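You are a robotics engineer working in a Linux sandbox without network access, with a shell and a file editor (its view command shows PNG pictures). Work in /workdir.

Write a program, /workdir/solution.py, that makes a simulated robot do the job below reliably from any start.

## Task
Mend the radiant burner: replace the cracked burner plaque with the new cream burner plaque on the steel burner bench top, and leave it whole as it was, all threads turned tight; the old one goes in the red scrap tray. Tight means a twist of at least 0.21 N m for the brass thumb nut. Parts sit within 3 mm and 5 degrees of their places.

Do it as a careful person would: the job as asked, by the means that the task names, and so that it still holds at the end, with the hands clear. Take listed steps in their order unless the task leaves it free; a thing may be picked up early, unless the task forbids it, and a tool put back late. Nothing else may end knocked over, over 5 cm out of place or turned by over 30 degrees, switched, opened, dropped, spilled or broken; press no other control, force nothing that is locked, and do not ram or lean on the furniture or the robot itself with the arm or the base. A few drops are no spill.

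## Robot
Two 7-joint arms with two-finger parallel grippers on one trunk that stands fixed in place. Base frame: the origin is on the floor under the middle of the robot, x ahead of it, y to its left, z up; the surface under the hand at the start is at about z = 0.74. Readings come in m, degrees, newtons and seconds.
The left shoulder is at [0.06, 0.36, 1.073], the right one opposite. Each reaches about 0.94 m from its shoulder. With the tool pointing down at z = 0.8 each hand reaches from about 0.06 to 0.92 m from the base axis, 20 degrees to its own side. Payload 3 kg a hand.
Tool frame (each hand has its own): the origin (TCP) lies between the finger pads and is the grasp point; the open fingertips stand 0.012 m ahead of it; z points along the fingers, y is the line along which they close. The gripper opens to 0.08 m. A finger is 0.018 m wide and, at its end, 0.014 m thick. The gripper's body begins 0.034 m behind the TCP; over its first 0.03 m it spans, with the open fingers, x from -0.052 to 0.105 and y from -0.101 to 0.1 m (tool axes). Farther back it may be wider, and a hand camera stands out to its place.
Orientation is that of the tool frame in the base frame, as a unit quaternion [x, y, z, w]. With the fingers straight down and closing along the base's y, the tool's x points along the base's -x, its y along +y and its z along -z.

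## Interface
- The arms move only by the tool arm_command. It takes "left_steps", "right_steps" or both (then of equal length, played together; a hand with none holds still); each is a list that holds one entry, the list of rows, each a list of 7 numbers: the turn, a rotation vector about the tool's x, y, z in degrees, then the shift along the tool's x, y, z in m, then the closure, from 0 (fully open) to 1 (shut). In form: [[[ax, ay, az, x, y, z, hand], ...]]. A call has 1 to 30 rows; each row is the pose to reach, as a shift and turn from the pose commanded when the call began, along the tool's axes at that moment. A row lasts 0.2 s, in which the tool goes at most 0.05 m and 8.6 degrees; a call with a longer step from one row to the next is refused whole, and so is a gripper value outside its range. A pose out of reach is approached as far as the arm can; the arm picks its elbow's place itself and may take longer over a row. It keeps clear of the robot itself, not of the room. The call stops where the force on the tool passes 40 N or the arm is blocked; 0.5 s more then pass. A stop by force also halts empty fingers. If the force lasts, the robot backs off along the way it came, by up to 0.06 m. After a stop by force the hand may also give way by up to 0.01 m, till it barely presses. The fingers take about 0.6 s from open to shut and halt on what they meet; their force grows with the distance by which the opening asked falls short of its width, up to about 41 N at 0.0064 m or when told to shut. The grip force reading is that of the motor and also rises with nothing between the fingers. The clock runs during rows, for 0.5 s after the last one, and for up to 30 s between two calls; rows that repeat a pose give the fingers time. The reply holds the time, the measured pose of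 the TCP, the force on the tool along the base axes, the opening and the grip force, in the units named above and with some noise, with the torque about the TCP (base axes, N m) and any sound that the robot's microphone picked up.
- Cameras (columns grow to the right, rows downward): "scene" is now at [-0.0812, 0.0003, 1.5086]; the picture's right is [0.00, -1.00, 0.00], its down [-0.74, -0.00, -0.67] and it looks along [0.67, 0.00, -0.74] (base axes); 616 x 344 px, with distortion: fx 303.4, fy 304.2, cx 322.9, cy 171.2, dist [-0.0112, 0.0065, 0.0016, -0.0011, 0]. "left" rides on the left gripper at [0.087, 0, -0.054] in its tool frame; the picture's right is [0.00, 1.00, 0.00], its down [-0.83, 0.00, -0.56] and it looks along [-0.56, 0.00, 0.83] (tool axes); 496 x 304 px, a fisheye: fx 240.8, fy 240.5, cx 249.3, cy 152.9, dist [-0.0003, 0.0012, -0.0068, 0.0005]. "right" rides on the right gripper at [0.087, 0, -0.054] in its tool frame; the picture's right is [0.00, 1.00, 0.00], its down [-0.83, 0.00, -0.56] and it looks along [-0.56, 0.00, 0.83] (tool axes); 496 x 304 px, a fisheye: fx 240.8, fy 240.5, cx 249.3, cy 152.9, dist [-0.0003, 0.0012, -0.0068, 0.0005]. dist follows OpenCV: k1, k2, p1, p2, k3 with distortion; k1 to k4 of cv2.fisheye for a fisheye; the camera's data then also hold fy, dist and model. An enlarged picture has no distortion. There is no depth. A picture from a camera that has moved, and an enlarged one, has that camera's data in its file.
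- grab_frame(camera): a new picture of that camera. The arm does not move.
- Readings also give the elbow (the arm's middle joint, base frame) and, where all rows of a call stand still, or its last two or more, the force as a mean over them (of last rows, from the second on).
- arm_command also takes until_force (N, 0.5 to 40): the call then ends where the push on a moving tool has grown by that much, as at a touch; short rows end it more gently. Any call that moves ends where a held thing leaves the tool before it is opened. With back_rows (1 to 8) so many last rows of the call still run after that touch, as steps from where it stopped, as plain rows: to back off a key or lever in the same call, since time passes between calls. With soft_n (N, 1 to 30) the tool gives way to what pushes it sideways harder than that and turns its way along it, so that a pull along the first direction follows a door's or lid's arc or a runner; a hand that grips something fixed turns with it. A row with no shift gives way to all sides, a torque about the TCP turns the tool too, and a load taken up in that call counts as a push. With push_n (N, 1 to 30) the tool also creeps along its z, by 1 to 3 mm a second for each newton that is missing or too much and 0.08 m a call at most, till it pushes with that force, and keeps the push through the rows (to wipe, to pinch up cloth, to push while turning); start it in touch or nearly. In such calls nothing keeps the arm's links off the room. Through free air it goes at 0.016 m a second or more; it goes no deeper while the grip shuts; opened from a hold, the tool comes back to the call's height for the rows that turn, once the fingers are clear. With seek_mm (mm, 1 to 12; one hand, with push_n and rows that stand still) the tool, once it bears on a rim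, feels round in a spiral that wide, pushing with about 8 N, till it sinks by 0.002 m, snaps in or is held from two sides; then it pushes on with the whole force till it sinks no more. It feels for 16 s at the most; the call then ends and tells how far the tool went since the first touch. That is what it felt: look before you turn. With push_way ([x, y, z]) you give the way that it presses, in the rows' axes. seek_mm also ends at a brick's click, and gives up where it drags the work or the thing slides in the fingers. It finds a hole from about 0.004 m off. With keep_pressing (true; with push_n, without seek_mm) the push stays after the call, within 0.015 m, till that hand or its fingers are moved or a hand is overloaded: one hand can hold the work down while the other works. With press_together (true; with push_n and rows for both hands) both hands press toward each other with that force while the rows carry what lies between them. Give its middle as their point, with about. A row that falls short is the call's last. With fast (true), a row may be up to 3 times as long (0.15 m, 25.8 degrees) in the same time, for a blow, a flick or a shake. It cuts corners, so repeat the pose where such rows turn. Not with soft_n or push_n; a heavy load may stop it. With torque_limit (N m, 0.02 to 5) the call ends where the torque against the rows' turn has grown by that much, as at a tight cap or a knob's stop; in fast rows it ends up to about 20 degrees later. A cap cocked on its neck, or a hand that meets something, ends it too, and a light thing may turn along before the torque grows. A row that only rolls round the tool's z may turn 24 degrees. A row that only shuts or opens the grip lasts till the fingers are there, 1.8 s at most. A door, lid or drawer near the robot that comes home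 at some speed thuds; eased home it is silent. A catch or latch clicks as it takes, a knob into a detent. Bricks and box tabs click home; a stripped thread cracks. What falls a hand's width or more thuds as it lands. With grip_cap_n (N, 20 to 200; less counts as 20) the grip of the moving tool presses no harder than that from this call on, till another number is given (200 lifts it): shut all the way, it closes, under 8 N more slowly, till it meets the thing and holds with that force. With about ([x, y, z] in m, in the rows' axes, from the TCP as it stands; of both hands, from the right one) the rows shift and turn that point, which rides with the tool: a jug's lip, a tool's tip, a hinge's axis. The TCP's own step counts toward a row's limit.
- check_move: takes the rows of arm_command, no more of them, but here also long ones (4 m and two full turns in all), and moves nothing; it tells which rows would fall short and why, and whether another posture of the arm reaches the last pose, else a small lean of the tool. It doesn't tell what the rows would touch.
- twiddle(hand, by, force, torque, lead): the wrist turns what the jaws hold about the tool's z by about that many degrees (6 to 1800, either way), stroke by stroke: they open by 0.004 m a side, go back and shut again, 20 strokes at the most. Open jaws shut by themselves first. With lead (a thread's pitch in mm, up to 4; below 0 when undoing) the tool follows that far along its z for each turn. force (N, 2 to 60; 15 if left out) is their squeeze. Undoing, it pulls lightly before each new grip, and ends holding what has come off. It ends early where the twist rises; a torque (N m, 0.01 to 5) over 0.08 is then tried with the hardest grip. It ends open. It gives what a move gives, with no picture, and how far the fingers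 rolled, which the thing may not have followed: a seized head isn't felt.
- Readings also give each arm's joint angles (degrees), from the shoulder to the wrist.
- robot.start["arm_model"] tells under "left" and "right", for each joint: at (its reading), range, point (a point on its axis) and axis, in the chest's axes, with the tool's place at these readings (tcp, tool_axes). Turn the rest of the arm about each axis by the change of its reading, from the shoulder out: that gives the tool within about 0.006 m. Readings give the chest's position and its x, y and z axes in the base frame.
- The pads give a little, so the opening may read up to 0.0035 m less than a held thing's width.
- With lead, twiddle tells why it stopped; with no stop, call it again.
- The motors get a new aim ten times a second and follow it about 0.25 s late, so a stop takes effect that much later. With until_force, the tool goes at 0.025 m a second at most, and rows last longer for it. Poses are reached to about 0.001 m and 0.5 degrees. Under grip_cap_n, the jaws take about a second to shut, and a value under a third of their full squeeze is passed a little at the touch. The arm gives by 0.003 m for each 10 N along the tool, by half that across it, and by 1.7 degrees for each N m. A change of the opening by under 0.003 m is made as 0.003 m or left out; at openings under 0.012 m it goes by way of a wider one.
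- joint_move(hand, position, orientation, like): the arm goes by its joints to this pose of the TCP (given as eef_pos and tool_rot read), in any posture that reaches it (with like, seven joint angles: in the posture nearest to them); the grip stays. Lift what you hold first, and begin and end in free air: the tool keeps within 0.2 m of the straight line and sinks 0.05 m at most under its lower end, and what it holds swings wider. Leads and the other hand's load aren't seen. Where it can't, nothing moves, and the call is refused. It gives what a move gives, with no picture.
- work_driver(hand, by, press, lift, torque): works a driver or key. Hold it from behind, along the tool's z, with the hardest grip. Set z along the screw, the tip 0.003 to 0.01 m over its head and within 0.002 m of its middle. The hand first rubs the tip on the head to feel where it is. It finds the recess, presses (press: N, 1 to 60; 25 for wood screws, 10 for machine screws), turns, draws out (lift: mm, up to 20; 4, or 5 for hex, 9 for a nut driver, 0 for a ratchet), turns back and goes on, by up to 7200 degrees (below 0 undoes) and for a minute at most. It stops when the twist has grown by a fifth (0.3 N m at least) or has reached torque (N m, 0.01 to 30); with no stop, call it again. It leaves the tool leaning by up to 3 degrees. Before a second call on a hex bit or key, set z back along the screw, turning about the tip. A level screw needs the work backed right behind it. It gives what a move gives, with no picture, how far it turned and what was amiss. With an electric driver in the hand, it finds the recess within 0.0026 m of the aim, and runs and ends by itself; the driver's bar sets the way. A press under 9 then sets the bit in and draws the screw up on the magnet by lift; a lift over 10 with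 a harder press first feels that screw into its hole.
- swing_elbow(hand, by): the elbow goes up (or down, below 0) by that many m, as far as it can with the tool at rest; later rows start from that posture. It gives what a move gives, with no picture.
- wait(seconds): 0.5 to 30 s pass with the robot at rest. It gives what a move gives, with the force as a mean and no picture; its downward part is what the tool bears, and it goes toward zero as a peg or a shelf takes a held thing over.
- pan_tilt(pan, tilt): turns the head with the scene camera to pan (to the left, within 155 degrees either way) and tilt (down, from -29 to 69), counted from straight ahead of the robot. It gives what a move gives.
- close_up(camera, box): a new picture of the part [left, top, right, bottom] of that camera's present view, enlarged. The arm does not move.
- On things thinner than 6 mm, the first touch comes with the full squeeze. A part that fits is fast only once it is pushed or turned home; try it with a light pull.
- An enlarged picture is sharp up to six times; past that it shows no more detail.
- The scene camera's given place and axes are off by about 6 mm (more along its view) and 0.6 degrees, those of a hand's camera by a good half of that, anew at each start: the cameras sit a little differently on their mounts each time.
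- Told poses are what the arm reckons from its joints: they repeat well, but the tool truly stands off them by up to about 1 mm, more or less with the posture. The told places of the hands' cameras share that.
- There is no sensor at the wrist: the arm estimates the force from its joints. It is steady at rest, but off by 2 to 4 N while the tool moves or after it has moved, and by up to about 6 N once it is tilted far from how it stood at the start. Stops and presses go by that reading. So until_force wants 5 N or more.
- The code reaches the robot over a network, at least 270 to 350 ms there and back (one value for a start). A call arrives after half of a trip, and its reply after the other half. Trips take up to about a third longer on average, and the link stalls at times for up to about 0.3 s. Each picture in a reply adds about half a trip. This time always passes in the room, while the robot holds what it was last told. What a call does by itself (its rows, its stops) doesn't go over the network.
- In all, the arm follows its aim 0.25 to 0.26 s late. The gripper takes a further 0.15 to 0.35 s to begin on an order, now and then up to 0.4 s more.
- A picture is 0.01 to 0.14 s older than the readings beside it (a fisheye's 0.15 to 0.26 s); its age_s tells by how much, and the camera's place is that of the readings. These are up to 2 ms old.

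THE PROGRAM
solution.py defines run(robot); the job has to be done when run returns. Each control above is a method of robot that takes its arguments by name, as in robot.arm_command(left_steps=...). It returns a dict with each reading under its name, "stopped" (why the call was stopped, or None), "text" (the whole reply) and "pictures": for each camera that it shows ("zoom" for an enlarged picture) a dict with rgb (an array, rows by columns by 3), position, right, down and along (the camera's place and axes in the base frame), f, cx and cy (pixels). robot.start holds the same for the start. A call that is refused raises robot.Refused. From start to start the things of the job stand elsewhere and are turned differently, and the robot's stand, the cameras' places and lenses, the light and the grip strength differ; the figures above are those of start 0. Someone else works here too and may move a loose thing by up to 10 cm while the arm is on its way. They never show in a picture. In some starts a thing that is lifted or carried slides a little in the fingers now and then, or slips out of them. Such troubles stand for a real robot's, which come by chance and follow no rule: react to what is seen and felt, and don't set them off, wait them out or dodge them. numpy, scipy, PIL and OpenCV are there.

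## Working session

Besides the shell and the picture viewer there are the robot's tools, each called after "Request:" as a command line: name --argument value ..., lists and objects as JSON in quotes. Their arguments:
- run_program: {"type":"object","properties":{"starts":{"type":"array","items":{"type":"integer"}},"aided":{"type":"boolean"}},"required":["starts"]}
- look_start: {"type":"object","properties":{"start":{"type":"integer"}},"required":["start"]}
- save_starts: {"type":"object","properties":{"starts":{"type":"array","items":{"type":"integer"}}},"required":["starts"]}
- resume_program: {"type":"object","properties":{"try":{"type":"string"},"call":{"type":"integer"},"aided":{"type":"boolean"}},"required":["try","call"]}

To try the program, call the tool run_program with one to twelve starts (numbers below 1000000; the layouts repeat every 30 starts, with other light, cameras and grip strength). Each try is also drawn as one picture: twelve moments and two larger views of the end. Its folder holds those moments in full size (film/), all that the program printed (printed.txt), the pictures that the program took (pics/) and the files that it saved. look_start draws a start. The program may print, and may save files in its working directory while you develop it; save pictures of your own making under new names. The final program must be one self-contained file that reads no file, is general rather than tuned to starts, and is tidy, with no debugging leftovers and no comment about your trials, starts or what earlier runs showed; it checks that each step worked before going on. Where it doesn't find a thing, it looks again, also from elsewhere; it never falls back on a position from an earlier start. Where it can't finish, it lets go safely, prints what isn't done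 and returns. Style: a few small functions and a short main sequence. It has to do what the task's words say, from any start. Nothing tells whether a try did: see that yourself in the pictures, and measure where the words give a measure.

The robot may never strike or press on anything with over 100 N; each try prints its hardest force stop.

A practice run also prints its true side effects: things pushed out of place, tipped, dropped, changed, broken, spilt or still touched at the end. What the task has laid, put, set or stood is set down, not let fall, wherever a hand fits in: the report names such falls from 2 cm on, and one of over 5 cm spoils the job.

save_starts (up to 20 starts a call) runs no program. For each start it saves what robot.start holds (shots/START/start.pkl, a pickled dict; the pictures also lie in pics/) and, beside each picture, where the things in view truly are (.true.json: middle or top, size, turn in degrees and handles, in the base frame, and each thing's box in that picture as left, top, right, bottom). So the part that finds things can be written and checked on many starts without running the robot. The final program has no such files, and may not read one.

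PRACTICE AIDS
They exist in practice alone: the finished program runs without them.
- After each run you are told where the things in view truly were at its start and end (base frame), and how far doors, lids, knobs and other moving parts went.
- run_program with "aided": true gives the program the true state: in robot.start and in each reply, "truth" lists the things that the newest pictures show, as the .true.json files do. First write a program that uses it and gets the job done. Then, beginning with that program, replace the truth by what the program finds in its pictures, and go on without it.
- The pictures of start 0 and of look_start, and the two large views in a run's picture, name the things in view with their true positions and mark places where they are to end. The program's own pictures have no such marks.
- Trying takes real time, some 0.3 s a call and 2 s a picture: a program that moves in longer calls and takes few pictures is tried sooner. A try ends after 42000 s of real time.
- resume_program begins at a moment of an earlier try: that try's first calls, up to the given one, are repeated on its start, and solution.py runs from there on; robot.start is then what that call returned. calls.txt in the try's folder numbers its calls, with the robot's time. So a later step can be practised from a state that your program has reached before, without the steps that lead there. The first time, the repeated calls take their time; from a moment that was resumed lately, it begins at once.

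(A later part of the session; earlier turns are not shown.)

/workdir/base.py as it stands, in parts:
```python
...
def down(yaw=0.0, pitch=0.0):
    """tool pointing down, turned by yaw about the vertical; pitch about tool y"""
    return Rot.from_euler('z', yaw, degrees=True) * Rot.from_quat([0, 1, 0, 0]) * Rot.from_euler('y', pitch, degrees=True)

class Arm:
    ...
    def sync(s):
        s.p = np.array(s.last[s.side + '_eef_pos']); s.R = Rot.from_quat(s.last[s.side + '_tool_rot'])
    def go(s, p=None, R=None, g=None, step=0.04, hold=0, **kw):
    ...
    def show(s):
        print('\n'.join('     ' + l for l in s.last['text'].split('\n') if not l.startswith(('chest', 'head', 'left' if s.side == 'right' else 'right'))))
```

```bash
cd /workdir/runs/004_start1; ls . pics; cat calls.txt; head -c 7000 printed.txt | tail -c 4500
```

```text
.:
calls.txt
film
film.png
pics
printed.txt
solution.py

pics:
000_left.json
000_left.png
000_right.json
000_right.png
000_scene.json
000_scene.png
001_zoom.json
001_zoom.png
005_right.json
005_right.png
006_zoom.json
006_zoom.png
008_right.json
008_right.png
009_zoom.json
009_zoom.png
012_right.json
012_right.png
013_zoom.json
013_zoom.png
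015_right.json
015_right.png
016_zoom.json
016_zoom.png
019_right.json
019_right.png
020_zoom.json
020_zoom.png
1 0.2 s close_up
2 1.9 s arm_command
3 5.0 s arm_command
4 5.3 s grab_frame
5 5.8 s close_up
6 8.5 s arm_command
7 8.9 s grab_frame
8 9.3 s close_up
9 10.9 s arm_command
10 11.2 s grab_frame
11 11.7 s close_up
12 15.2 s arm_command
13 15.5 s grab_frame
14 15.9 s close_up
15 19.3 s arm_command
16 19.6 s grab_frame
17 20.0 s close_up
p_z': [0.802, 0.82]}, {'name': 'brass thumb nut', 'centre': [0.625, -0.022, 0.811], 'size': [0.028, 0.028, 0.018], 'yaw': -90.0, 'tilt': 0, 'foot_top_z': [0.802, 0.82]}, {'name': 'cracked burner plaque', 'centre': [0.625, 0.046, 0.789], 'size': [0.088, 0.054, 0.018], 'yaw': -90.0, 'tilt': 0, 'foot_top_z': [0.78, 0.798]}, {'name': 'red scrap tray', 'top': [0.443, 0.126, 0.744], 'size': [0.136, 0.101], 'yaw': 165.0}, {'name': 'radiant burner body', 'centre': [0.625, 0.176, 0.778], 'size': [0.432, 0.076, 0.077], 'yaw': -90.0, 'tilt': 0, 'foot_top_z': [0.74, 0.817]}, {'name': 'red scrap tray', 'centre': [0.443, 0.126, 0.756], 'size': [0.15, 0.115, 0.032], 'yaw': 165.0, 'tilt': 0, 'foot_top_z': [0.74, 0.772]}, {'name': 'leaflet', 'centre': [0.843, 0.133, 0.873], 'size': [0.42, 0.193, 0.265], 'yaw': -92.0, 'tilt': 0, 'foot_top_z': [0.74, 1.005]}]
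dict_keys(['stopped', 'text', '3.44 times; it has an f, cx and cy of its own', 'truth', 'pictures']) 3.44 times; it has an f, cx and cy of its own
{'position': array([-0.0862,  0.0111,  1.5027]), 'right': array([ 0.1412, -0.99  ,  0.    ]), 'down': array([-0.7809, -0.1114, -0.6146]), 'along': array([ 0.6085,  0.0868, -0.7888]), 'f': 877.2, 'cx': 265.6, 'cy': 453.6, 'age_s': 0.027} (346, 616, 3)
>> [0.45 0.45 1.05] 0.0 {}
     clock: 1.9
     left_eef_pos: [0.4495, 0.45, 1.0495]
     left_tool_rot: [0.001, 1.0, -0.002, 0.001]
     left_contact_force: [-0.7, 0.8, -2.1]
     left_wrist_torque: [-0.08, -0.17, -0.11]
     left_width: 0.0801
     left_finger_force: 0.0
     left_joint angles: [-7.3, -24.7, -5.6, 147.3, -2.5, 57.2, -11.1]
     left_elbow: [0.0022, 0.3609, 1.3939]
     left joints allow a turn about the tool's z of: [240.0, -180.0]
dict_keys(['stopped', 'text', 'clock', 'left_eef_pos', 'left_tool_rot', 'left_contact_force', 'left_wrist_torque', 'left_width', 'left_finger_force', 'left_joint angles', 'left_elbow', 'right_eef_pos', 'right_tool_rot', 'right_contact_force', 'right_wrist_torque', 'right_width', 'right_finger_force', 'right_joint angles', 'right_elbow', "left joints allow a turn about the tool's z of", 'chest position', 'chest axes', 'head pan, tilt', 'truth', 'pictures']) dict_keys([])
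>> [0.62 0.14 1.  ] 0.0 {}
     clock: 5.0
     right_eef_pos: [0.62, 0.1397, 0.9999]
     right_tool_rot: [0.002, 0.966, 0.0, 0.258]
     right_contact_force: [0.3, -1.2, -0.9]
     right_wrist_torque: [0.13, 0.01, -0.22]
     right_width: 0.0801
     right_finger_force: 0.0
     right_joint angles: [42.5, 30.6, 2.3, 92.4, -34.9, 40.1, 68.3]
     right_elbow: [0.2292, -0.201, 1.303]
     right joints allow a turn about the tool's z of: [100.0, -290.0]
>> [0.66 0.02 0.89] 0.0 {}
     clock: 8.5
     right_eef_pos: [0.6602, 0.0208, 0.8888]
     right_tool_rot: [-0.002, 1.0, -0.001, 0.002]
     right_contact_force: [0.7, -2.0, -2.1]
     right_wrist_torque: [-0.01, 0.17, -0.08]
     right_width: 0.0801
     right_finger_force: 0.0
     right_joint angles: [22.3, 40.8, 12.6, 87.0, -10.4, 53.3, 38.1]
     right_elbow: [0.3001, -0.2421, 1.2599]
     right joints allow a turn about the tool's z of: [100.0, -270.0]
>> [0.66 0.14 0.89] 0.0 {}
     clock: 10.9
     right_eef_pos: [0.6601, 0.1397, 0.8905]
     right_tool_rot: [-0.001, 1.0, -0.002, 0.002]
     right_contact_force: [3.3, -2.1, -0.1]
     right_wrist_torque: [0.15, 0.39, -0.11]
     right_width: 0.0801
     right_finger_force: 0.0
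     right_joint angles: [33.1, 57.0, 12.0, 57.6, -11.3, 66.4, 44.2]
     right_elbow: [0.3097, -0.177, 1.177]
     right joints allow a turn about the tool's z of: [80.0, -260.0]
>> [0.625 0.    0.89 ] 0.0 {}
     clock: 15.2
     right_eef_pos: [0.6248, 0.0005, 0.8896]
     right_tool_rot: [0.707, -0.707, 0.003, -0.001]
     right_contact_force: [2.4, -0.8, -0.9]
     right_wrist_torque: [0.08, 0.35, -0.07]
     right_width: 0.0801
     right_finger_force: 0.1
     right_joint angles: [8.2, 36.7, 28.2, 98.4, -22.0, 50.2, -44.2]
     right_elbow: [0.299, -0.2859, 1.2829]
     right joints allow a turn about the tool's z of: [200.0, -180.0]
>> [0.55 0.   0.84] 0.0 {}
     clock: 19.3
     right_eef_pos: [0.5505, 0.0003, 0.8399]
     right_tool_rot: [0.001, 0.966, 0.0, 0.257]
     right_contact_force: [-0.8, -0.9, -0.8]
     right_wrist_torque: [-0.23, -0.18, -0.04]
     right_width: 0.0801
     right_finger_force: 0.1
     right_joint angles: [64.6, 30.8, -30.6, 125.5, -44.0, 5.7, 83.9]
     right_elbow: [0.1939, -0.1772, 1.308]
     right joints allow a turn about the tool's z of: [120.0, -310.0]
```

```bash
cd /workdir; cat > mont.py <<'E'
import sys,cv2,numpy as np
def mont(files,out,cols=2,w=760):
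    ims=[]
    for f in files:
        im=cv2.imread(f) if isinstance(f,str) else f
        im=cv2.resize(im,(w,int(im.shape[0]*w/im.shape[1])),interpolation=cv2.INTER_CUBIC)
        if isinstance(f,str): cv2.putText(im,f.split('/')[-1],(4,14),0,0.5,(0,255,255),1)
        ims.append(im)
    rows=[]
    for i in range(0,len(ims),cols):
        r=ims[i:i+cols]; h=max(x.shape[0] for x in r)
        r=[cv2.copyMakeBorder(x,0,h-x.shape[0],0,0,0) for x in r]+[np.zeros((h,w,3),np.uint8)]*(cols-len(r))
        rows.append(np.hstack(r))
    cv2.imwrite(out,np.vstack(rows))
if __name__=='__main__':
    mont(sys.argv[3:],'/tmp/m.png',int(sys.argv[1]),int(sys.argv[2]))
E
P=runs/004_start1/pics; python3 mont.py 2 800 $P/001_zoom.png $P/006_zoom.png $P/008_right.png $P/009_zoom.png $P/012_right.png $P/013_zoom.png; cp /tmp/m.png /tmp/m1.png;  python3 mont.py 2 800 $P/015_right.png $P/016_zoom.png $P/019_right.png $P/020_zoom.png; cat $P/009_zoom.json; python3 -c "
import cv2,glob
for f in sorted(glob.glob('$P/*.png')): print(f,cv2.imread(f).shape)"
```

```text
{"position": [0.5736, 0.02, 0.9422], "right": [-0.003, 1.0, -0.0009], "down": [0.8247, 0.003, 0.5656], "along": [0.5656, 0.001, -0.8247], "f": 531.3, "cx": 245.8, "cy": 307.1, "age_s": 0.176}runs/004_start1/pics/000_left.png (304, 496, 3)
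runs/004_start1/pics/000_right.png (304, 496, 3)
runs/004_start1/pics/000_scene.png (344, 616, 3)
runs/004_start1/pics/001_zoom.png (346, 616, 3)
runs/004_start1/pics/005_right.png (304, 496, 3)
runs/004_start1/pics/006_zoom.png (496, 496, 3)
runs/004_start1/pics/008_right.png (304, 496, 3)
runs/004_start1/pics/009_zoom.png (496, 496, 3)
runs/004_start1/pics/012_right.png (304, 496, 3)
runs/004_start1/pics/013_zoom.png (496, 496, 3)
runs/004_start1/pics/015_right.png (304, 496, 3)
runs/004_start1/pics/016_zoom.png (496, 496, 3)
runs/004_start1/pics/019_right.png (304, 496, 3)
runs/004_start1/pics/020_zoom.png (496, 496, 3)
```

View /tmp/m1.png

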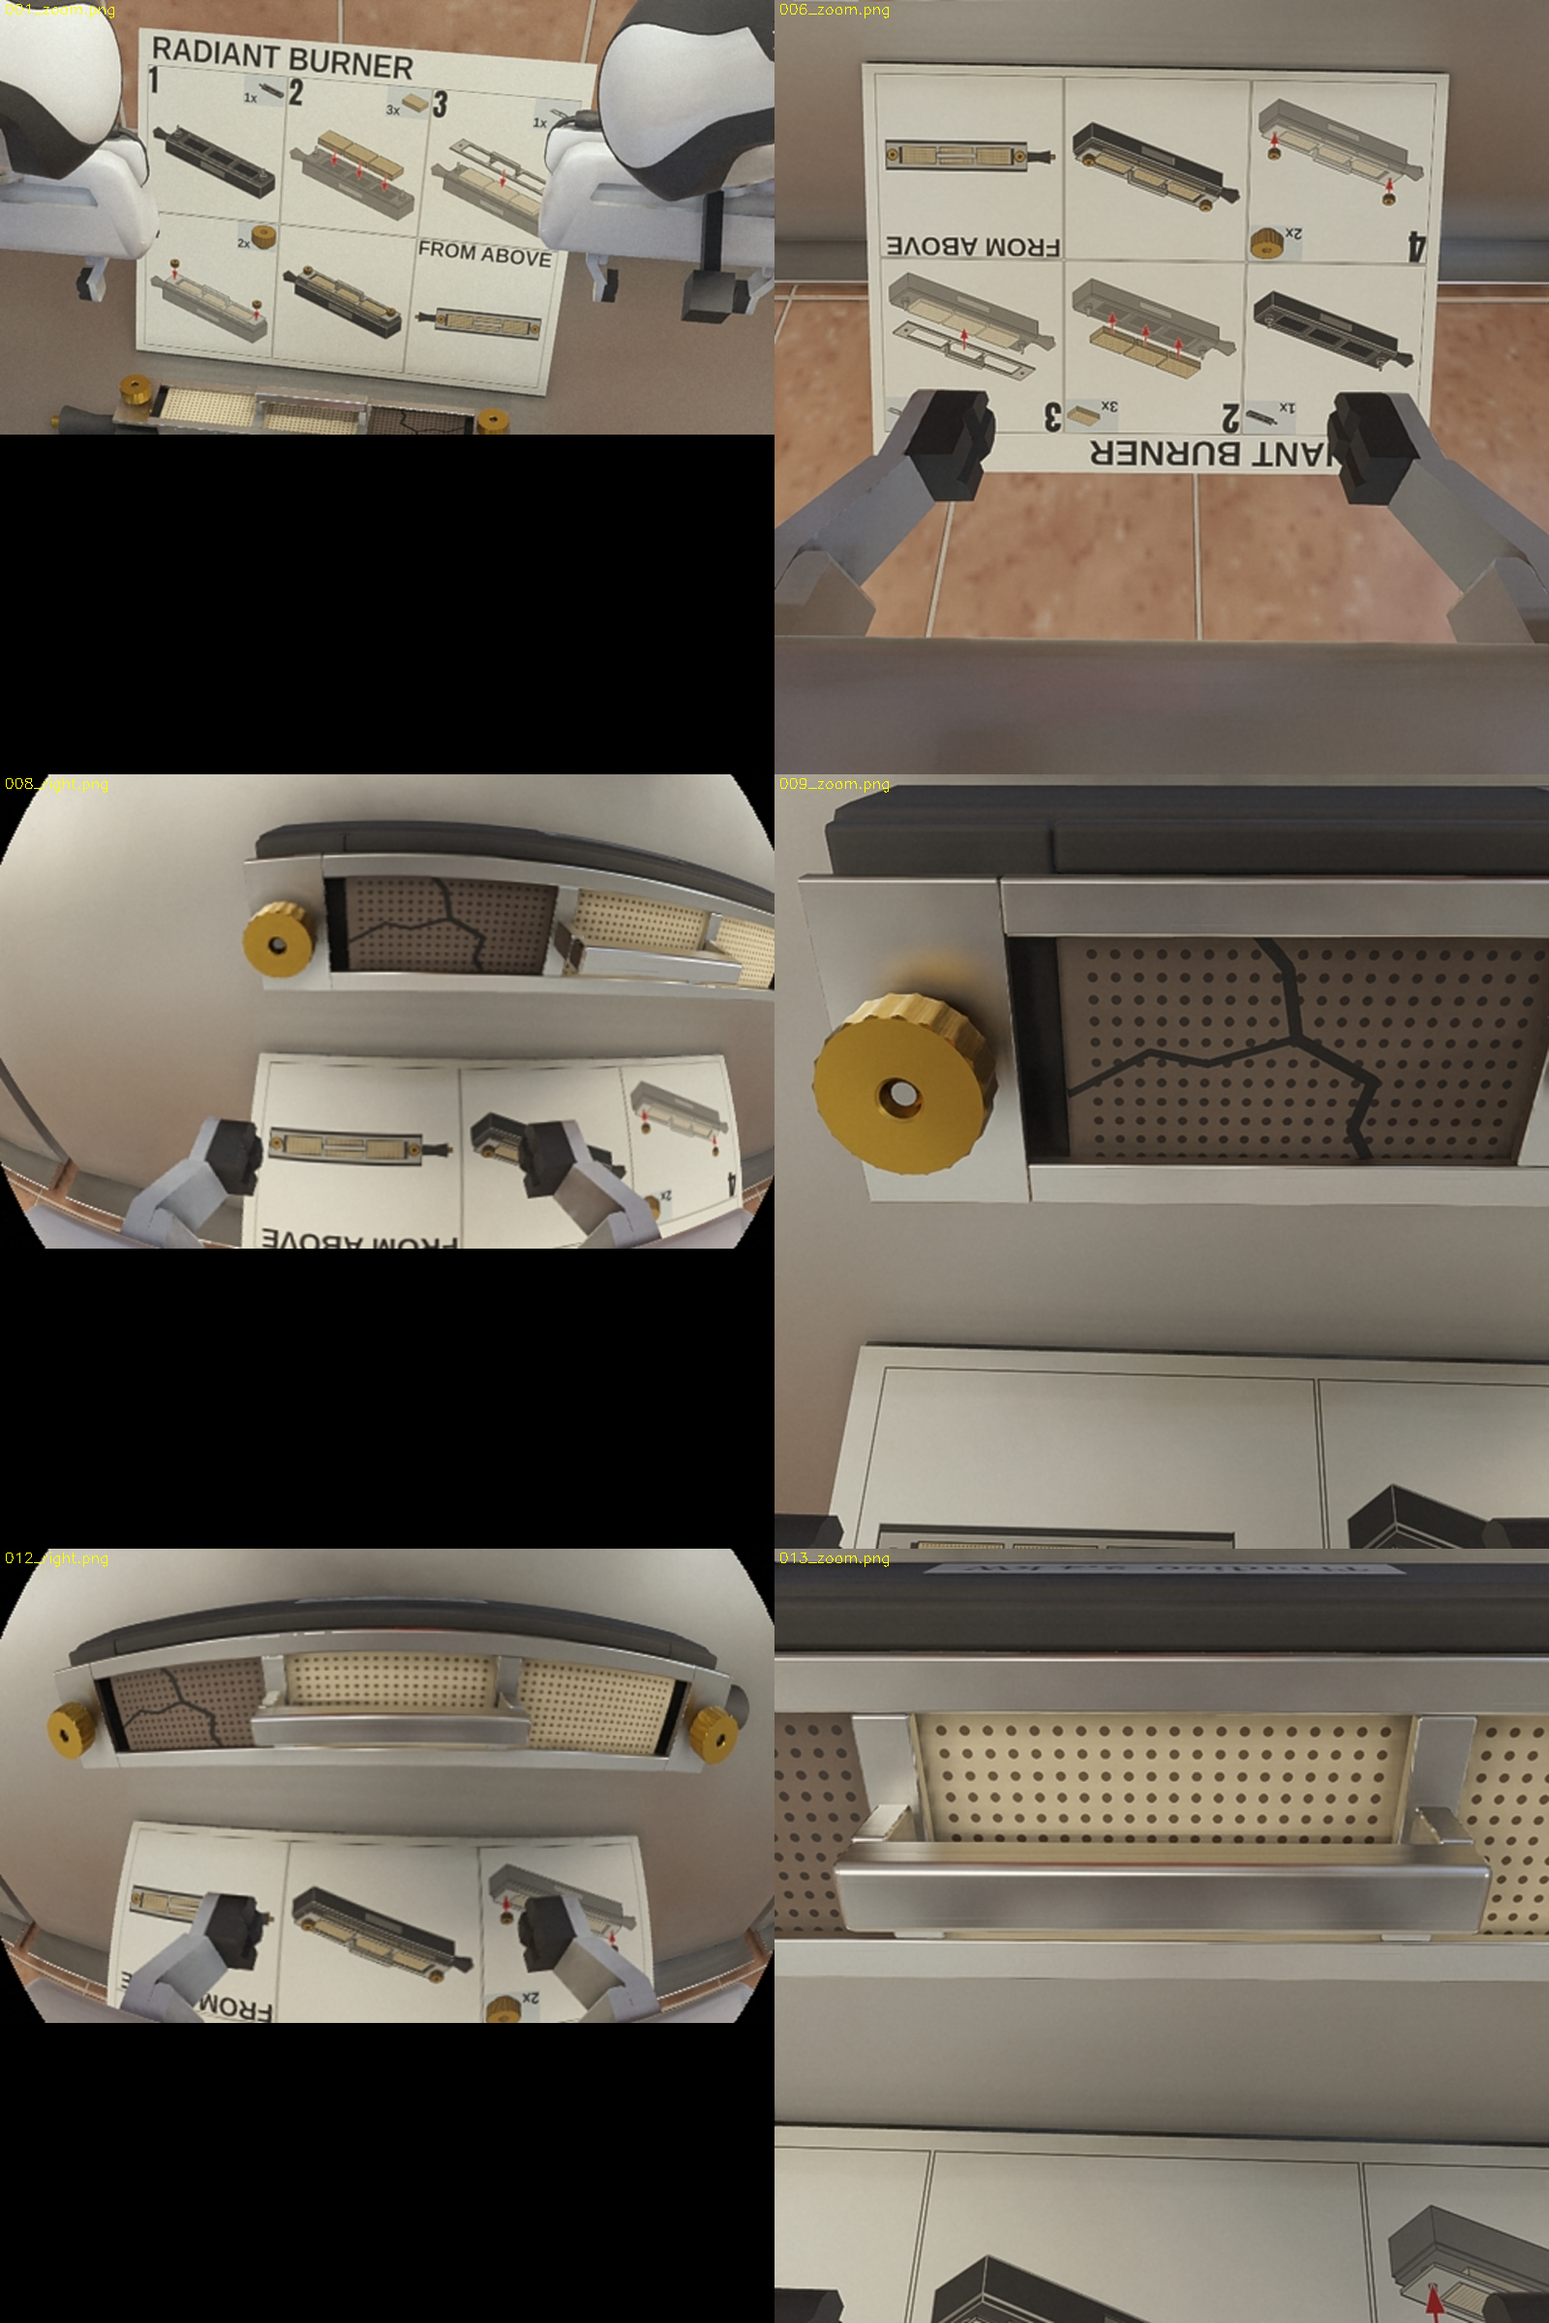

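View /tmp/m.png

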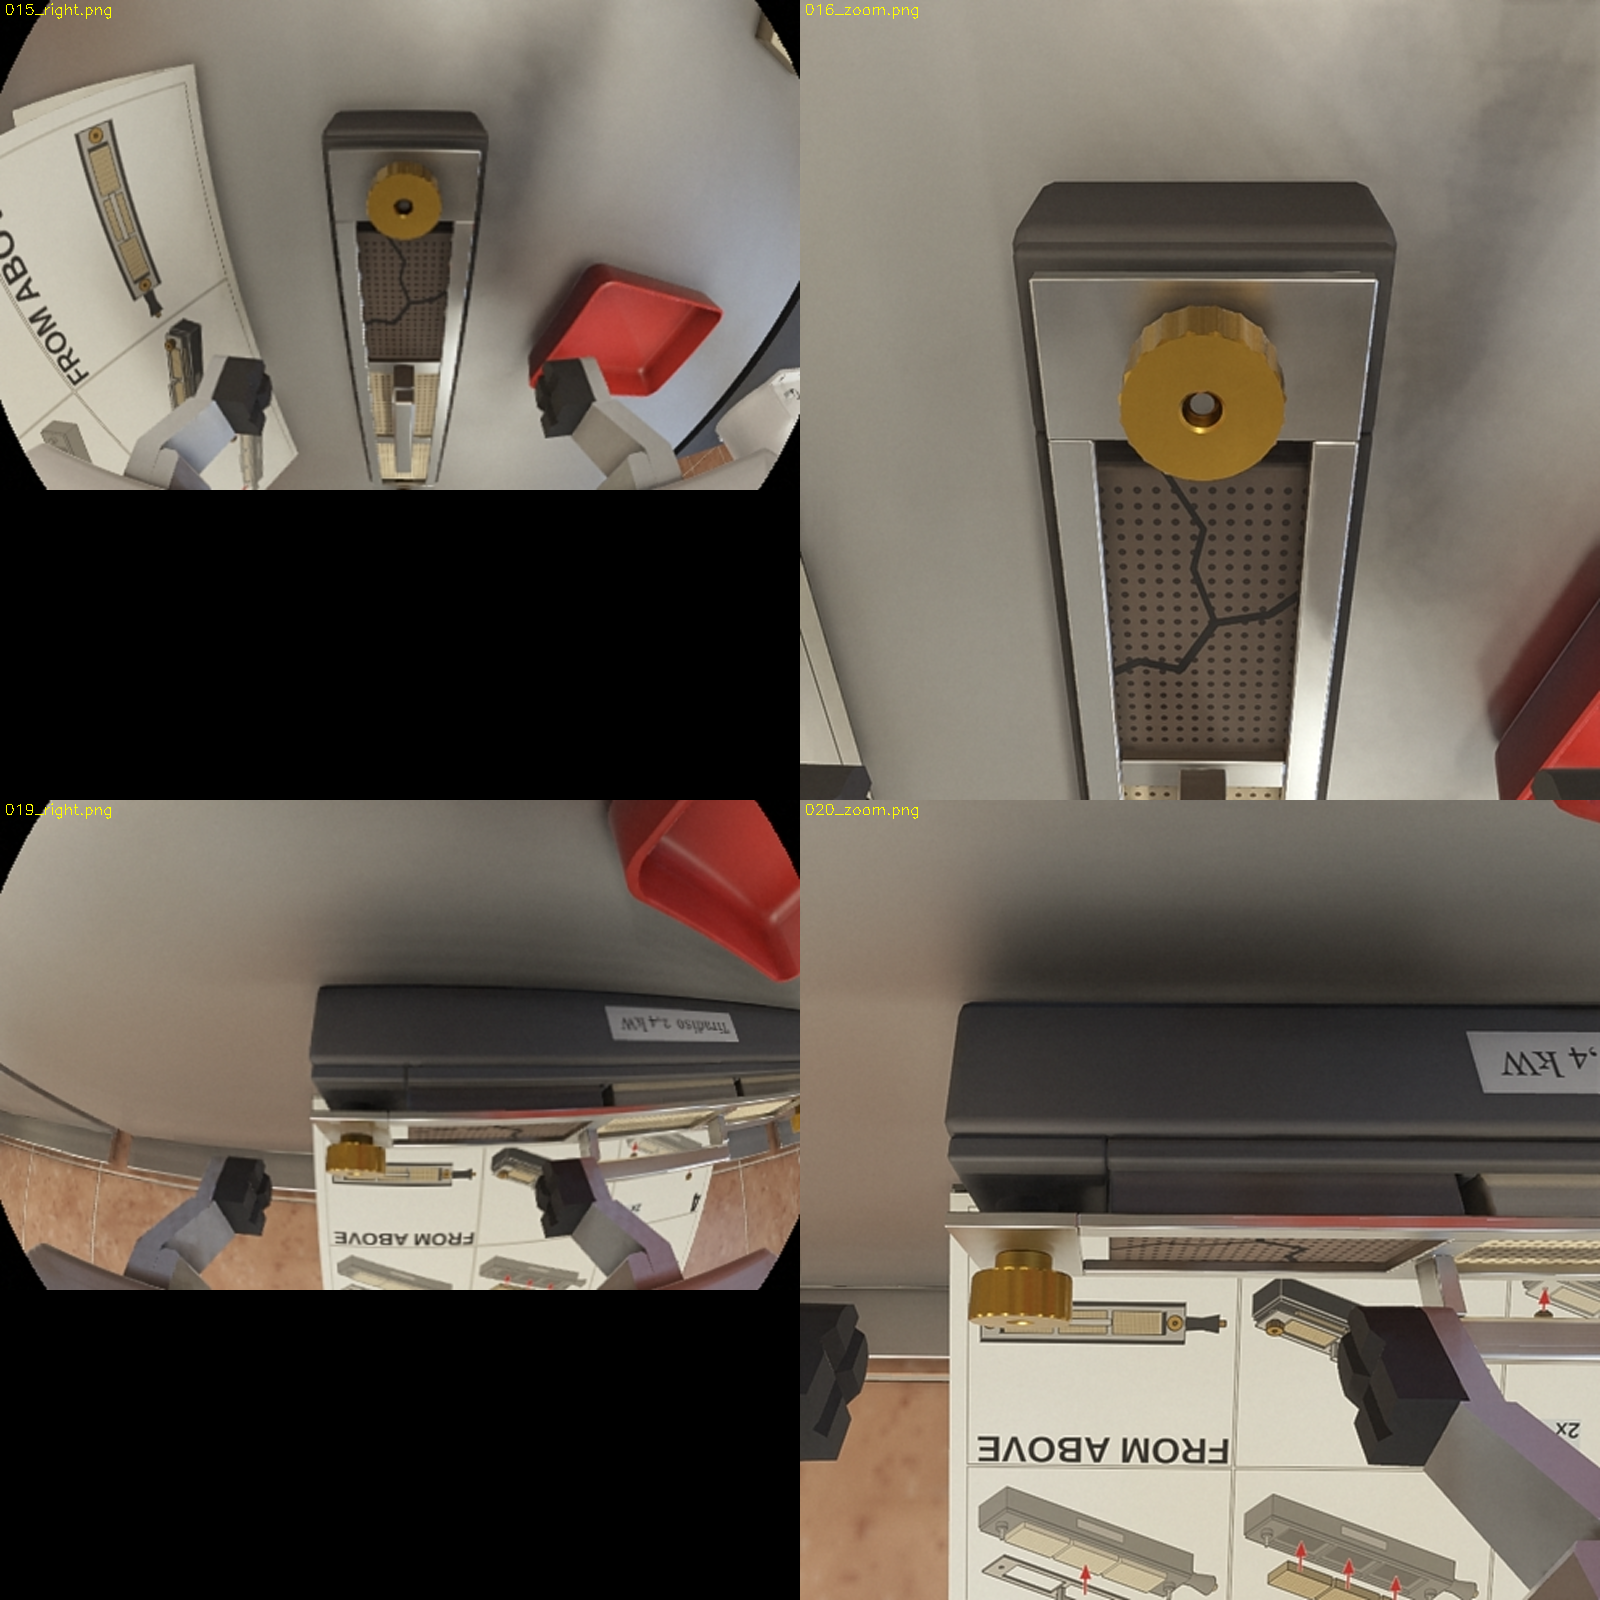

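```bash
cd /workdir; cat >> base.py <<'E'
    def tw(s, **kw):
        s.last = s.r.twiddle(hand=s.side, **kw); print('>> twiddle', kw); s.show(); s.sync(); tr(s.last, 'nut')
        return s.last

def tr(r, key):
    for t in r.get('truth', []):
        if key in t['name']: print('     T', t['name'], t.get('centre'), t.get('yaw'), t.get('tilt'))
E
cat > ex.py <<'E'
def run(robot):
    R = Arm(robot, 'right'); L = Arm(robot, 'left')
    L.go([0.45, 0.45, 1.05])
    R.go([0.625, -0.022, 0.86], down(0), g=0.4)
    R.go([0.625, -0.022, 0.817])
    robot.close_up(camera='right', box=[180, 130, 320, 270])
    R.tw(by=-360, force=30, lead=-1.0)
    tr(robot.grab_frame(camera='right'), 'nut')
    R.tw(by=-360, force=30, lead=-1.0)
    tr(robot.grab_frame(camera='right'), 'nut')
    R.tw(by=-1800, force=30, lead=-1.0)
    tr(robot.grab_frame(camera='right'), 'nut')
    robot.close_up(camera='right', box=[180, 130, 320, 270])
E
cat base.py ex.py > solution.py
```

```text
(no output)
```

Request:
run_program --starts '[1]' --aided true

```text
start 1: the program ran to its end; ended at 130 s after 11 calls; force stops 0; side effects: none; picture: runs/005_start1/film.png
truly, at the start (base frame, m): cream burner plaque middle [0.625, 0.234, 0.789], turned -90.0 degrees; cream burner plaque middle [0.625, 0.14, 0.789], turned -90.0 degrees; cream burner plaque middle [0.36, -0.155, 0.749], turned -104.0 degrees; plaque clamp frame middle [0.625, 0.14, 0.813], turned -90.0 degrees; brass thumb nut middle [0.625, 0.302, 0.811], turned -90.0 degrees; brass thumb nut middle [0.625, -0.022, 0.811], turned -90.0 degrees; cracked burner plaque middle [0.625, 0.046, 0.789], turned -90.0 degrees; red scrap tray top [0.443, 0.126, 0.744], turned 165.0 degrees; radiant burner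 body middle [0.625, 0.176, 0.778], turned -90.0 degrees; red scrap tray middle [0.443, 0.126, 0.756], turned 165.0 degrees; leaflet middle [0.843, 0.133, 0.873], turned -92.0 degrees
truly, at the end (base frame, m): cream burner plaque middle [0.625, 0.234, 0.789], turned -90.0 degrees; cream burner plaque middle [0.625, 0.14, 0.789], turned -90.0 degrees; cream burner plaque middle [0.36, -0.155, 0.749], turned -104.0 degrees; plaque clamp frame middle [0.625, 0.14, 0.814], turned -90.0 degrees; brass thumb nut middle [0.625, 0.302, 0.811], turned -90.0 degrees; brass thumb nut middle [0.625, -0.022, 0.815], turned -19.0 degrees; cracked burner plaque middle [0.625, 0.046, 0.789], turned -90.0 degrees; red scrap tray top [0.443, 0.126, 0.744], turned 165.0 degrees; radiant burner body middle [0.625, 0.176, 0.778], turned -90.0 degrees; red scrap tray middle [0.443, 0.126, 0.756], turned 165.0 degrees; leaflet middle [0.843, 0.133, 0.873], turned -92.0 degrees
.0, 0.0]
     right_contact_force: [-0.6, -2.4, -0.8]
     right_wrist_torque: [0.37, 0.02, -0.23]
     right_width: 0.0479
     right_finger_force: 0.0
     right_joint angles: [25.8, 39.0, 5.4, 101.5, -5.4, 39.7, 34.2]
     right_elbow: [0.2929, -0.238, 1.2669]
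     right joints allow a turn about the tool's z of: [120.0, -270.0]
>> twiddle {'by': -360, 'force': 30, 'lead': -1.0}
     clock: 30.9
     right_eef_pos: [0.6242, -0.0219, 0.818]
     right_tool_rot: [1.0, 0.0, 0.002, -0.001]
     right_contact_force: [1.9, -2.7, -3.0]
     right_mean force: [1.92, -2.67, -3.02]
     right_wrist_torque: [0.2, 0.32, -0.08]
     right_width: 0.0423
     right_finger_force: 0.0
     right_joint angles: [-1.4, 46.2, 36.2, 100.2, -36.5, 45.8, -127.3]
     right_elbow: [0.3347, -0.318, 1.244]
     fingers rolled: -360.0
     strokes: 3
     T brass thumb nut [0.625, 0.302, 0.811] -90.0 0
     T brass thumb nut [0.625, -0.022, 0.812] -90.0 0
     T brass thumb nut [0.625, 0.302, 0.811] -90.0 0
     T brass thumb nut [0.625, -0.022, 0.812] -90.0 0
>> twiddle {'by': -360, 'force': 30, 'lead': -1.0}
     clock: 65.7
     right_eef_pos: [0.6245, -0.0219, 0.8192]
     right_tool_rot: [1.0, 0.001, 0.001, -0.004]
     right_contact_force: [1.8, -0.5, -0.8]
     right_mean force: [1.82, -0.48, -0.79]
     right_wrist_torque: [-0.14, 0.31, -0.15]
     right_width: 0.0423
     right_finger_force: 0.1
     right_joint angles: [-0.8, 45.6, 35.3, 100.3, -35.0, 45.3, -128.3]
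     right_elbow: [0.3332, -0.316, 1.246]
     fingers rolled: -360.0
     strokes: 3
     T brass thumb nut [0.625, 0.302, 0.811] -90.0 0
     T brass thumb nut [0.624, -0.022, 0.813] -90.0 0
     T brass thumb nut [0.625, 0.302, 0.811] -90.0 0
     T brass thumb nut [0.624, -0.022, 0.813] -90.0 0
>> twiddle {'by': -1800, 'force': 30, 'lead': -1.0}
     clock: 129.0
     right_eef_pos: [0.6249, -0.0224, 0.8222]
     right_tool_rot: [0.818, 0.576, -0.003, 0.0]
     right_contact_force: [1.1, -1.6, -1.0]
     right_mean force: [1.09, -1.63, -1.01]
     right_wrist_torque: [0.14, 0.18, -0.14]
     right_width: 0.0423
     right_finger_force: 0.1
     right_joint angles: [-8.4, 50.6, 45.3, 98.9, -45.2, 50.8, -193.4]
     right_elbow: [0.3471, -0.3431, 1.2289]
     fingers rolled: -790.0
     strokes: 5
     T brass thumb nut [0.625, 0.302, 0.811] -90.0 0
     T brass thumb nut [0.625, -0.022, 0.815] -19.0 0
     T brass thumb nut [0.625, 0.302, 0.811] -90.0 0
     T brass thumb nut [0.625, -0.022, 0.815] -19.0 0
```

```bash
cd /workdir; cat > ex.py <<'E'
def run(robot):
    R = Arm(robot, 'right'); L = Arm(robot, 'left')
    for i in range(8):
        r = R.tw(by=-1800, force=30, lead=-1.0)
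        if r['right_finger_force'] > 5: break
    robot.close_up(camera='right', box=[180, 130, 320, 270])
E
cat base.py ex.py > solution.py; cat runs/005_start1/calls.txt
```

```text
1 1.5 s arm_command
2 3.3 s arm_command
3 4.5 s arm_command
4 4.8 s close_up
5 30.9 s twiddle
6 31.2 s grab_frame
7 65.7 s twiddle
8 66.0 s grab_frame
9 129.0 s twiddle
10 129.3 s grab_frame
11 129.7 s close_up
```

Request:
resume_program --try "runs/005_start1" --call 9 --aided true

```text
start 1: the program ran to its end; ended at 189 s after 2 calls; force stops 0; side effects: rb nut1 is still touched; picture: runs/006_start1/film.png
truly, at the start (base frame, m): cream burner plaque middle [0.625, 0.234, 0.789], turned -90.0 degrees; cream burner plaque middle [0.625, 0.14, 0.789], turned -90.0 degrees; cream burner plaque middle [0.36, -0.155, 0.749], turned -104.0 degrees; plaque clamp frame middle [0.625, 0.14, 0.813], turned -90.0 degrees; brass thumb nut middle [0.625, 0.302, 0.811], turned -90.0 degrees; brass thumb nut middle [0.625, -0.022, 0.811], turned -90.0 degrees; cracked burner plaque middle [0.625, 0.046, 0.789], turned -90.0 degrees; red scrap tray top [0.443, 0.126, 0.744], turned 165.0 degrees; radiant burner body middle [0.625, 0.176, 0.778], turned -90.0 degrees; red scrap tray middle [0.443, 0.126, 0.756], turned 165.0 degrees; leaflet middle [0.843, 0.133, 0.873], turned -92.0 degrees
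truly, at the end (base frame, m): cream burner plaque middle [0.625, 0.234, 0.789], turned -90.0 degrees; cream burner plaque middle [0.625, 0.14, 0.789], turned -90.0 degrees; cream burner plaque middle [0.36, -0.155, 0.749], turned -104.0 degrees; plaque clamp frame middle [0.625, 0.14, 0.814], turned -90.0 degrees; brass thumb nut middle [0.625, 0.302, 0.811], turned -90.0 degrees; brass thumb nut middle [0.625, -0.022, 0.822], turned -19.0 degrees; cracked burner plaque middle [0.625, 0.046, 0.789], turned -90.0 degrees; red scrap tray top [0.443, 0.126, 0.744], turned 165.0 degrees; radiant burner body middle [0.625, 0.176, 0.778], turned -90.0 degrees; red scrap tray middle [0.443, 0.126, 0.756], turned 165.0 degrees; leaflet middle [0.843, 0.133, 0.873], turned -92.0 degrees
>> twiddle {'by': -1800, 'force': 30, 'lead': -1.0}
     clock: 188.4
     right_eef_pos: [0.6248, -0.0221, 0.8284]
     right_tool_rot: [0.816, 0.578, 0.002, 0.004]
     right_contact_force: [-0.3, -3.0, -1.5]
     right_wrist_torque: [0.47, 0.03, -0.2]
     right_width: 0.0274
     right_finger_force: 26.8
     right_joint angles: [-8.2, 49.3, 45.0, 99.5, -44.8, 50.4, -193.6]
     right_elbow: [0.343, -0.3419, 1.2349]
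     fingers rolled: -720.0
     strokes: 5
     stopped: it has come off its thread and is still held
     T brass thumb nut [0.625, 0.302, 0.811] -90.0 0
     T brass thumb nut [0.625, -0.022, 0.822] -19.0 0
```

```bash
cd /workdir; cat > ex.py <<'E'
def run(robot):
    R = Arm(robot, 'right'); L = Arm(robot, 'left')
    R.g = 1.0
    R.go(R.p + [0, 0, 0.02], step=0.01)
    R.go(R=down(0))
    robot.close_up(camera='right', box=[180, 130, 320, 270])
    R.go([0.53, -0.10, 0.84])
    R.go([0.53, -0.10, 0.765])
    R.go([0.53, -0.10, 0.750], until_force=5)
    tr(R.last, 'nut')
    R.sync()
    R.go(g=0.4)
    R.go([0.53, -0.10, 0.84])
    tr(robot.grab_frame(camera='right'), 'nut')
    R.go([0.55, -0.022, 0.85], down(0, -20))
    robot.close_up(camera='right', box=[200, 130, 300, 230])
    R.go([0.66, -0.022, 0.86], down(0))
    robot.close_up(camera='right', box=[200, 40, 300, 140])
    R.go([0.5, -0.25, 0.95], down(0))
    L.go([0.625, 0.302, 0.86], down(0), g=0.4)
    L.go([0.625, 0.302, 0.817])
    for i in range(8):
        r = L.tw(by=-1800, force=30, lead=-1.0)
        if r['left_finger_force'] > 5: break
    L.g = 1.0
    L.go(L.p + [0, 0, 0.02], step=0.01)
    L.go(R=down(0))
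    L.go([0.53, 0.35, 0.84])
    L.go([0.53, 0.35, 0.765])
    L.go([0.53, 0.35, 0.750], until_force=5)
    L.sync()
    L.go(g=0.4)
    L.go([0.53, 0.35, 0.87])
    L.go([0.625, 0.14, 0.87], down(-90))
    robot.grab_frame(camera='left')
    L.go([0.625, 0.14, 0.824])
    L.go(g=1)
    tr(robot.grab_frame(camera='left'), 'frame')
    L.go([0.625, 0.14, 0.86], step=0.005)
    tr(robot.grab_frame(camera='left'), 'frame')
    L.go([0.625, 0.40, 0.87])
    tr(robot.grab_frame(camera='left'), 'frame')
    R.go([0.66, 0.02, 0.89], down(0))
    robot.close_up(camera='right', box=[150, 10, 350, 150])
    R.go([0.625, 0.046, 0.86], down(90), g=0)
    robot.close_up(camera='right', box=[150, 10, 350, 210])
E
cat base.py ex.py > solution.py; cat runs/006_start1/calls.txt
```

```text
1 1.5 s arm_command
2 3.3 s arm_command
3 4.5 s arm_command
4 4.8 s close_up
5 30.9 s twiddle
6 31.2 s grab_frame
7 65.7 s twiddle
8 66.0 s grab_frame
9 129.0 s twiddle
10 188.4 s twiddle
11 188.7 s close_up
```

Request:
resume_program --try "runs/006_start1" --call 10 --aided true

```text
start 1: the program ran to its end; ended at 564 s after 41 calls; force stops 1, the hardest at 48 N; side effects: rb guard is still touched; picture: runs/007_start1/film.png
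truly, at the start (base frame, m): cream burner plaque middle [0.625, 0.234, 0.789], turned -90.0 degrees; cream burner plaque middle [0.625, 0.14, 0.789], turned -90.0 degrees; cream burner plaque middle [0.36, -0.155, 0.749], turned -104.0 degrees; plaque clamp frame middle [0.625, 0.14, 0.813], turned -90.0 degrees; brass thumb nut middle [0.625, 0.302, 0.811], turned -90.0 degrees; brass thumb nut middle [0.625, -0.022, 0.811], turned -90.0 degrees; cracked burner plaque middle [0.625, 0.046, 0.789], turned -90.0 degrees; red scrap tray top [0.443, 0.126, 0.744], turned 165.0 degrees; radiant burner body middle [0.625, 0.176, 0.778], turned -90.0 degrees; red scrap tray middle [0.443, 0.126, 0.756], turned 165.0 degrees; leaflet middle [0.843, 0.133, 0.873], turned -92.0 degrees
truly, at the end (base frame, m): cream burner plaque middle [0.625, 0.235, 0.789], turned -90.0 degrees; cream burner plaque middle [0.625, 0.141, 0.789], turned -90.0 degrees; cream burner plaque middle [0.36, -0.155, 0.749], turned -104.0 degrees; plaque clamp frame middle [0.626, 0.4, 0.861], turned -90.0 degrees; brass thumb nut middle [0.53, 0.351, 0.749], turned -13.0 degrees; brass thumb nut middle [0.537, 0.061, 0.749], turned 8.0 degrees; cracked burner plaque middle [0.625, 0.047, 0.789], turned -90.0 degrees; red scrap tray top [0.437, 0.128, 0.744], turned 162.0 degrees; red scrap tray middle [0.437, 0.128, 0.756], turned 162.0 degrees; radiant burner body middle [0.625, 0.177, 0.778], turned -90.0 degrees; leaflet middle [0.843, 0.133, 0.873], turned -92.0 degrees
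ardest at 48 N
     T plaque clamp frame [0.626, 0.141, 0.814] -90.0 0
>> [0.625 0.14  0.86 ] 1 {}
     clock: 555.3
     left_eef_pos: [0.6263, 0.1391, 0.8588]
     left_tool_rot: [0.707, 0.707, 0.002, -0.002]
     left_contact_force: [-1.3, 0.9, -3.7]
     left_wrist_torque: [-0.01, -0.16, -0.1]
     left_width: 0.0121
     left_finger_force: 39.2
     left_joint angles: [19.5, 27.2, 1.9, 114.6, -1.8, 38.4, -67.3]
     left_elbow: [0.264, 0.2851, 1.316]
     left joints allow a turn about the tool's z of: [170.0, -220.0]
     stops so far: 1, the hardest at 48 N
     T plaque clamp frame [0.627, 0.14, 0.85] -90.0 0
>> [0.625 0.4   0.87 ] 1 {}
     clock: 558.8
     left_eef_pos: [0.6261, 0.3988, 0.8699]
     left_tool_rot: [0.705, 0.709, 0.002, -0.001]
     left_contact_force: [-1.2, 0.4, -3.0]
     left_wrist_torque: [-0.04, -0.1, -0.06]
     left_width: 0.0121
     left_finger_force: 39.4
     left_joint angles: [-1.7, 20.5, -2.2, 123.8, 0.9, 35.7, -94.2]
     left_elbow: [0.248, 0.369, 1.34]
     left joints allow a turn about the tool's z of: [150.0, -250.0]
     stops so far: 1, the hardest at 48 N
     T plaque clamp frame [0.626, 0.4, 0.861] -90.0 0
>> [0.66 0.02 0.89] 0.4 {}
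     clock: 561.7
     right_eef_pos: [0.5433, -0.0713, 0.8769]
     right_tool_rot: [0.599, 0.8, 0.002, 0.025]
     right_contact_force: [0.9, -1.7, -1.7]
     right_wrist_torque: [0.18, 0.1, -0.15]
     right_width: 0.0483
     right_finger_force: 0.0
     right_joint angles: [-41.7, 85.7, 89.6, 119.0, -89.1, 88.5, -209.0]
     right_elbow: [0.3501, -0.5079, 1.0959]
     right hand out of reach, approached as far as the arm can: row 8 (row 8: joint 7 at its end (1 is at the shoulder); short by 0.03 m and 0.0 degrees)
     right joints allow a turn about the tool's z of: [330.0, 0.0]
     stops so far: 1, the hardest at 48 N
>> [0.625 0.046 0.86 ] 0 {}
     clock: 563.7
     right_eef_pos: [0.5429, -0.071, 0.8771]
     right_tool_rot: [0.599, 0.8, 0.003, 0.026]
     right_contact_force: [0.8, -1.3, -1.5]
     right_wrist_torque: [0.15, 0.1, -0.14]
     right_width: 0.0801
     right_finger_force: 0.0
     right_joint angles: [-41.7, 85.7, 89.6, 119.1, -89.2, 88.5, -208.9]
     right_elbow: [0.3501, -0.5079, 1.0959]
     right hand out of reach, approached as far as the arm can: row 1 (row 1: joint 7 at its end (1 is at the shoulder); short by 0.004 m and 8.0 degrees)
     right joints allow a turn about the tool's z of: [330.0, 0.0]
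     stops so far: 1, the hardest at 48 N
```

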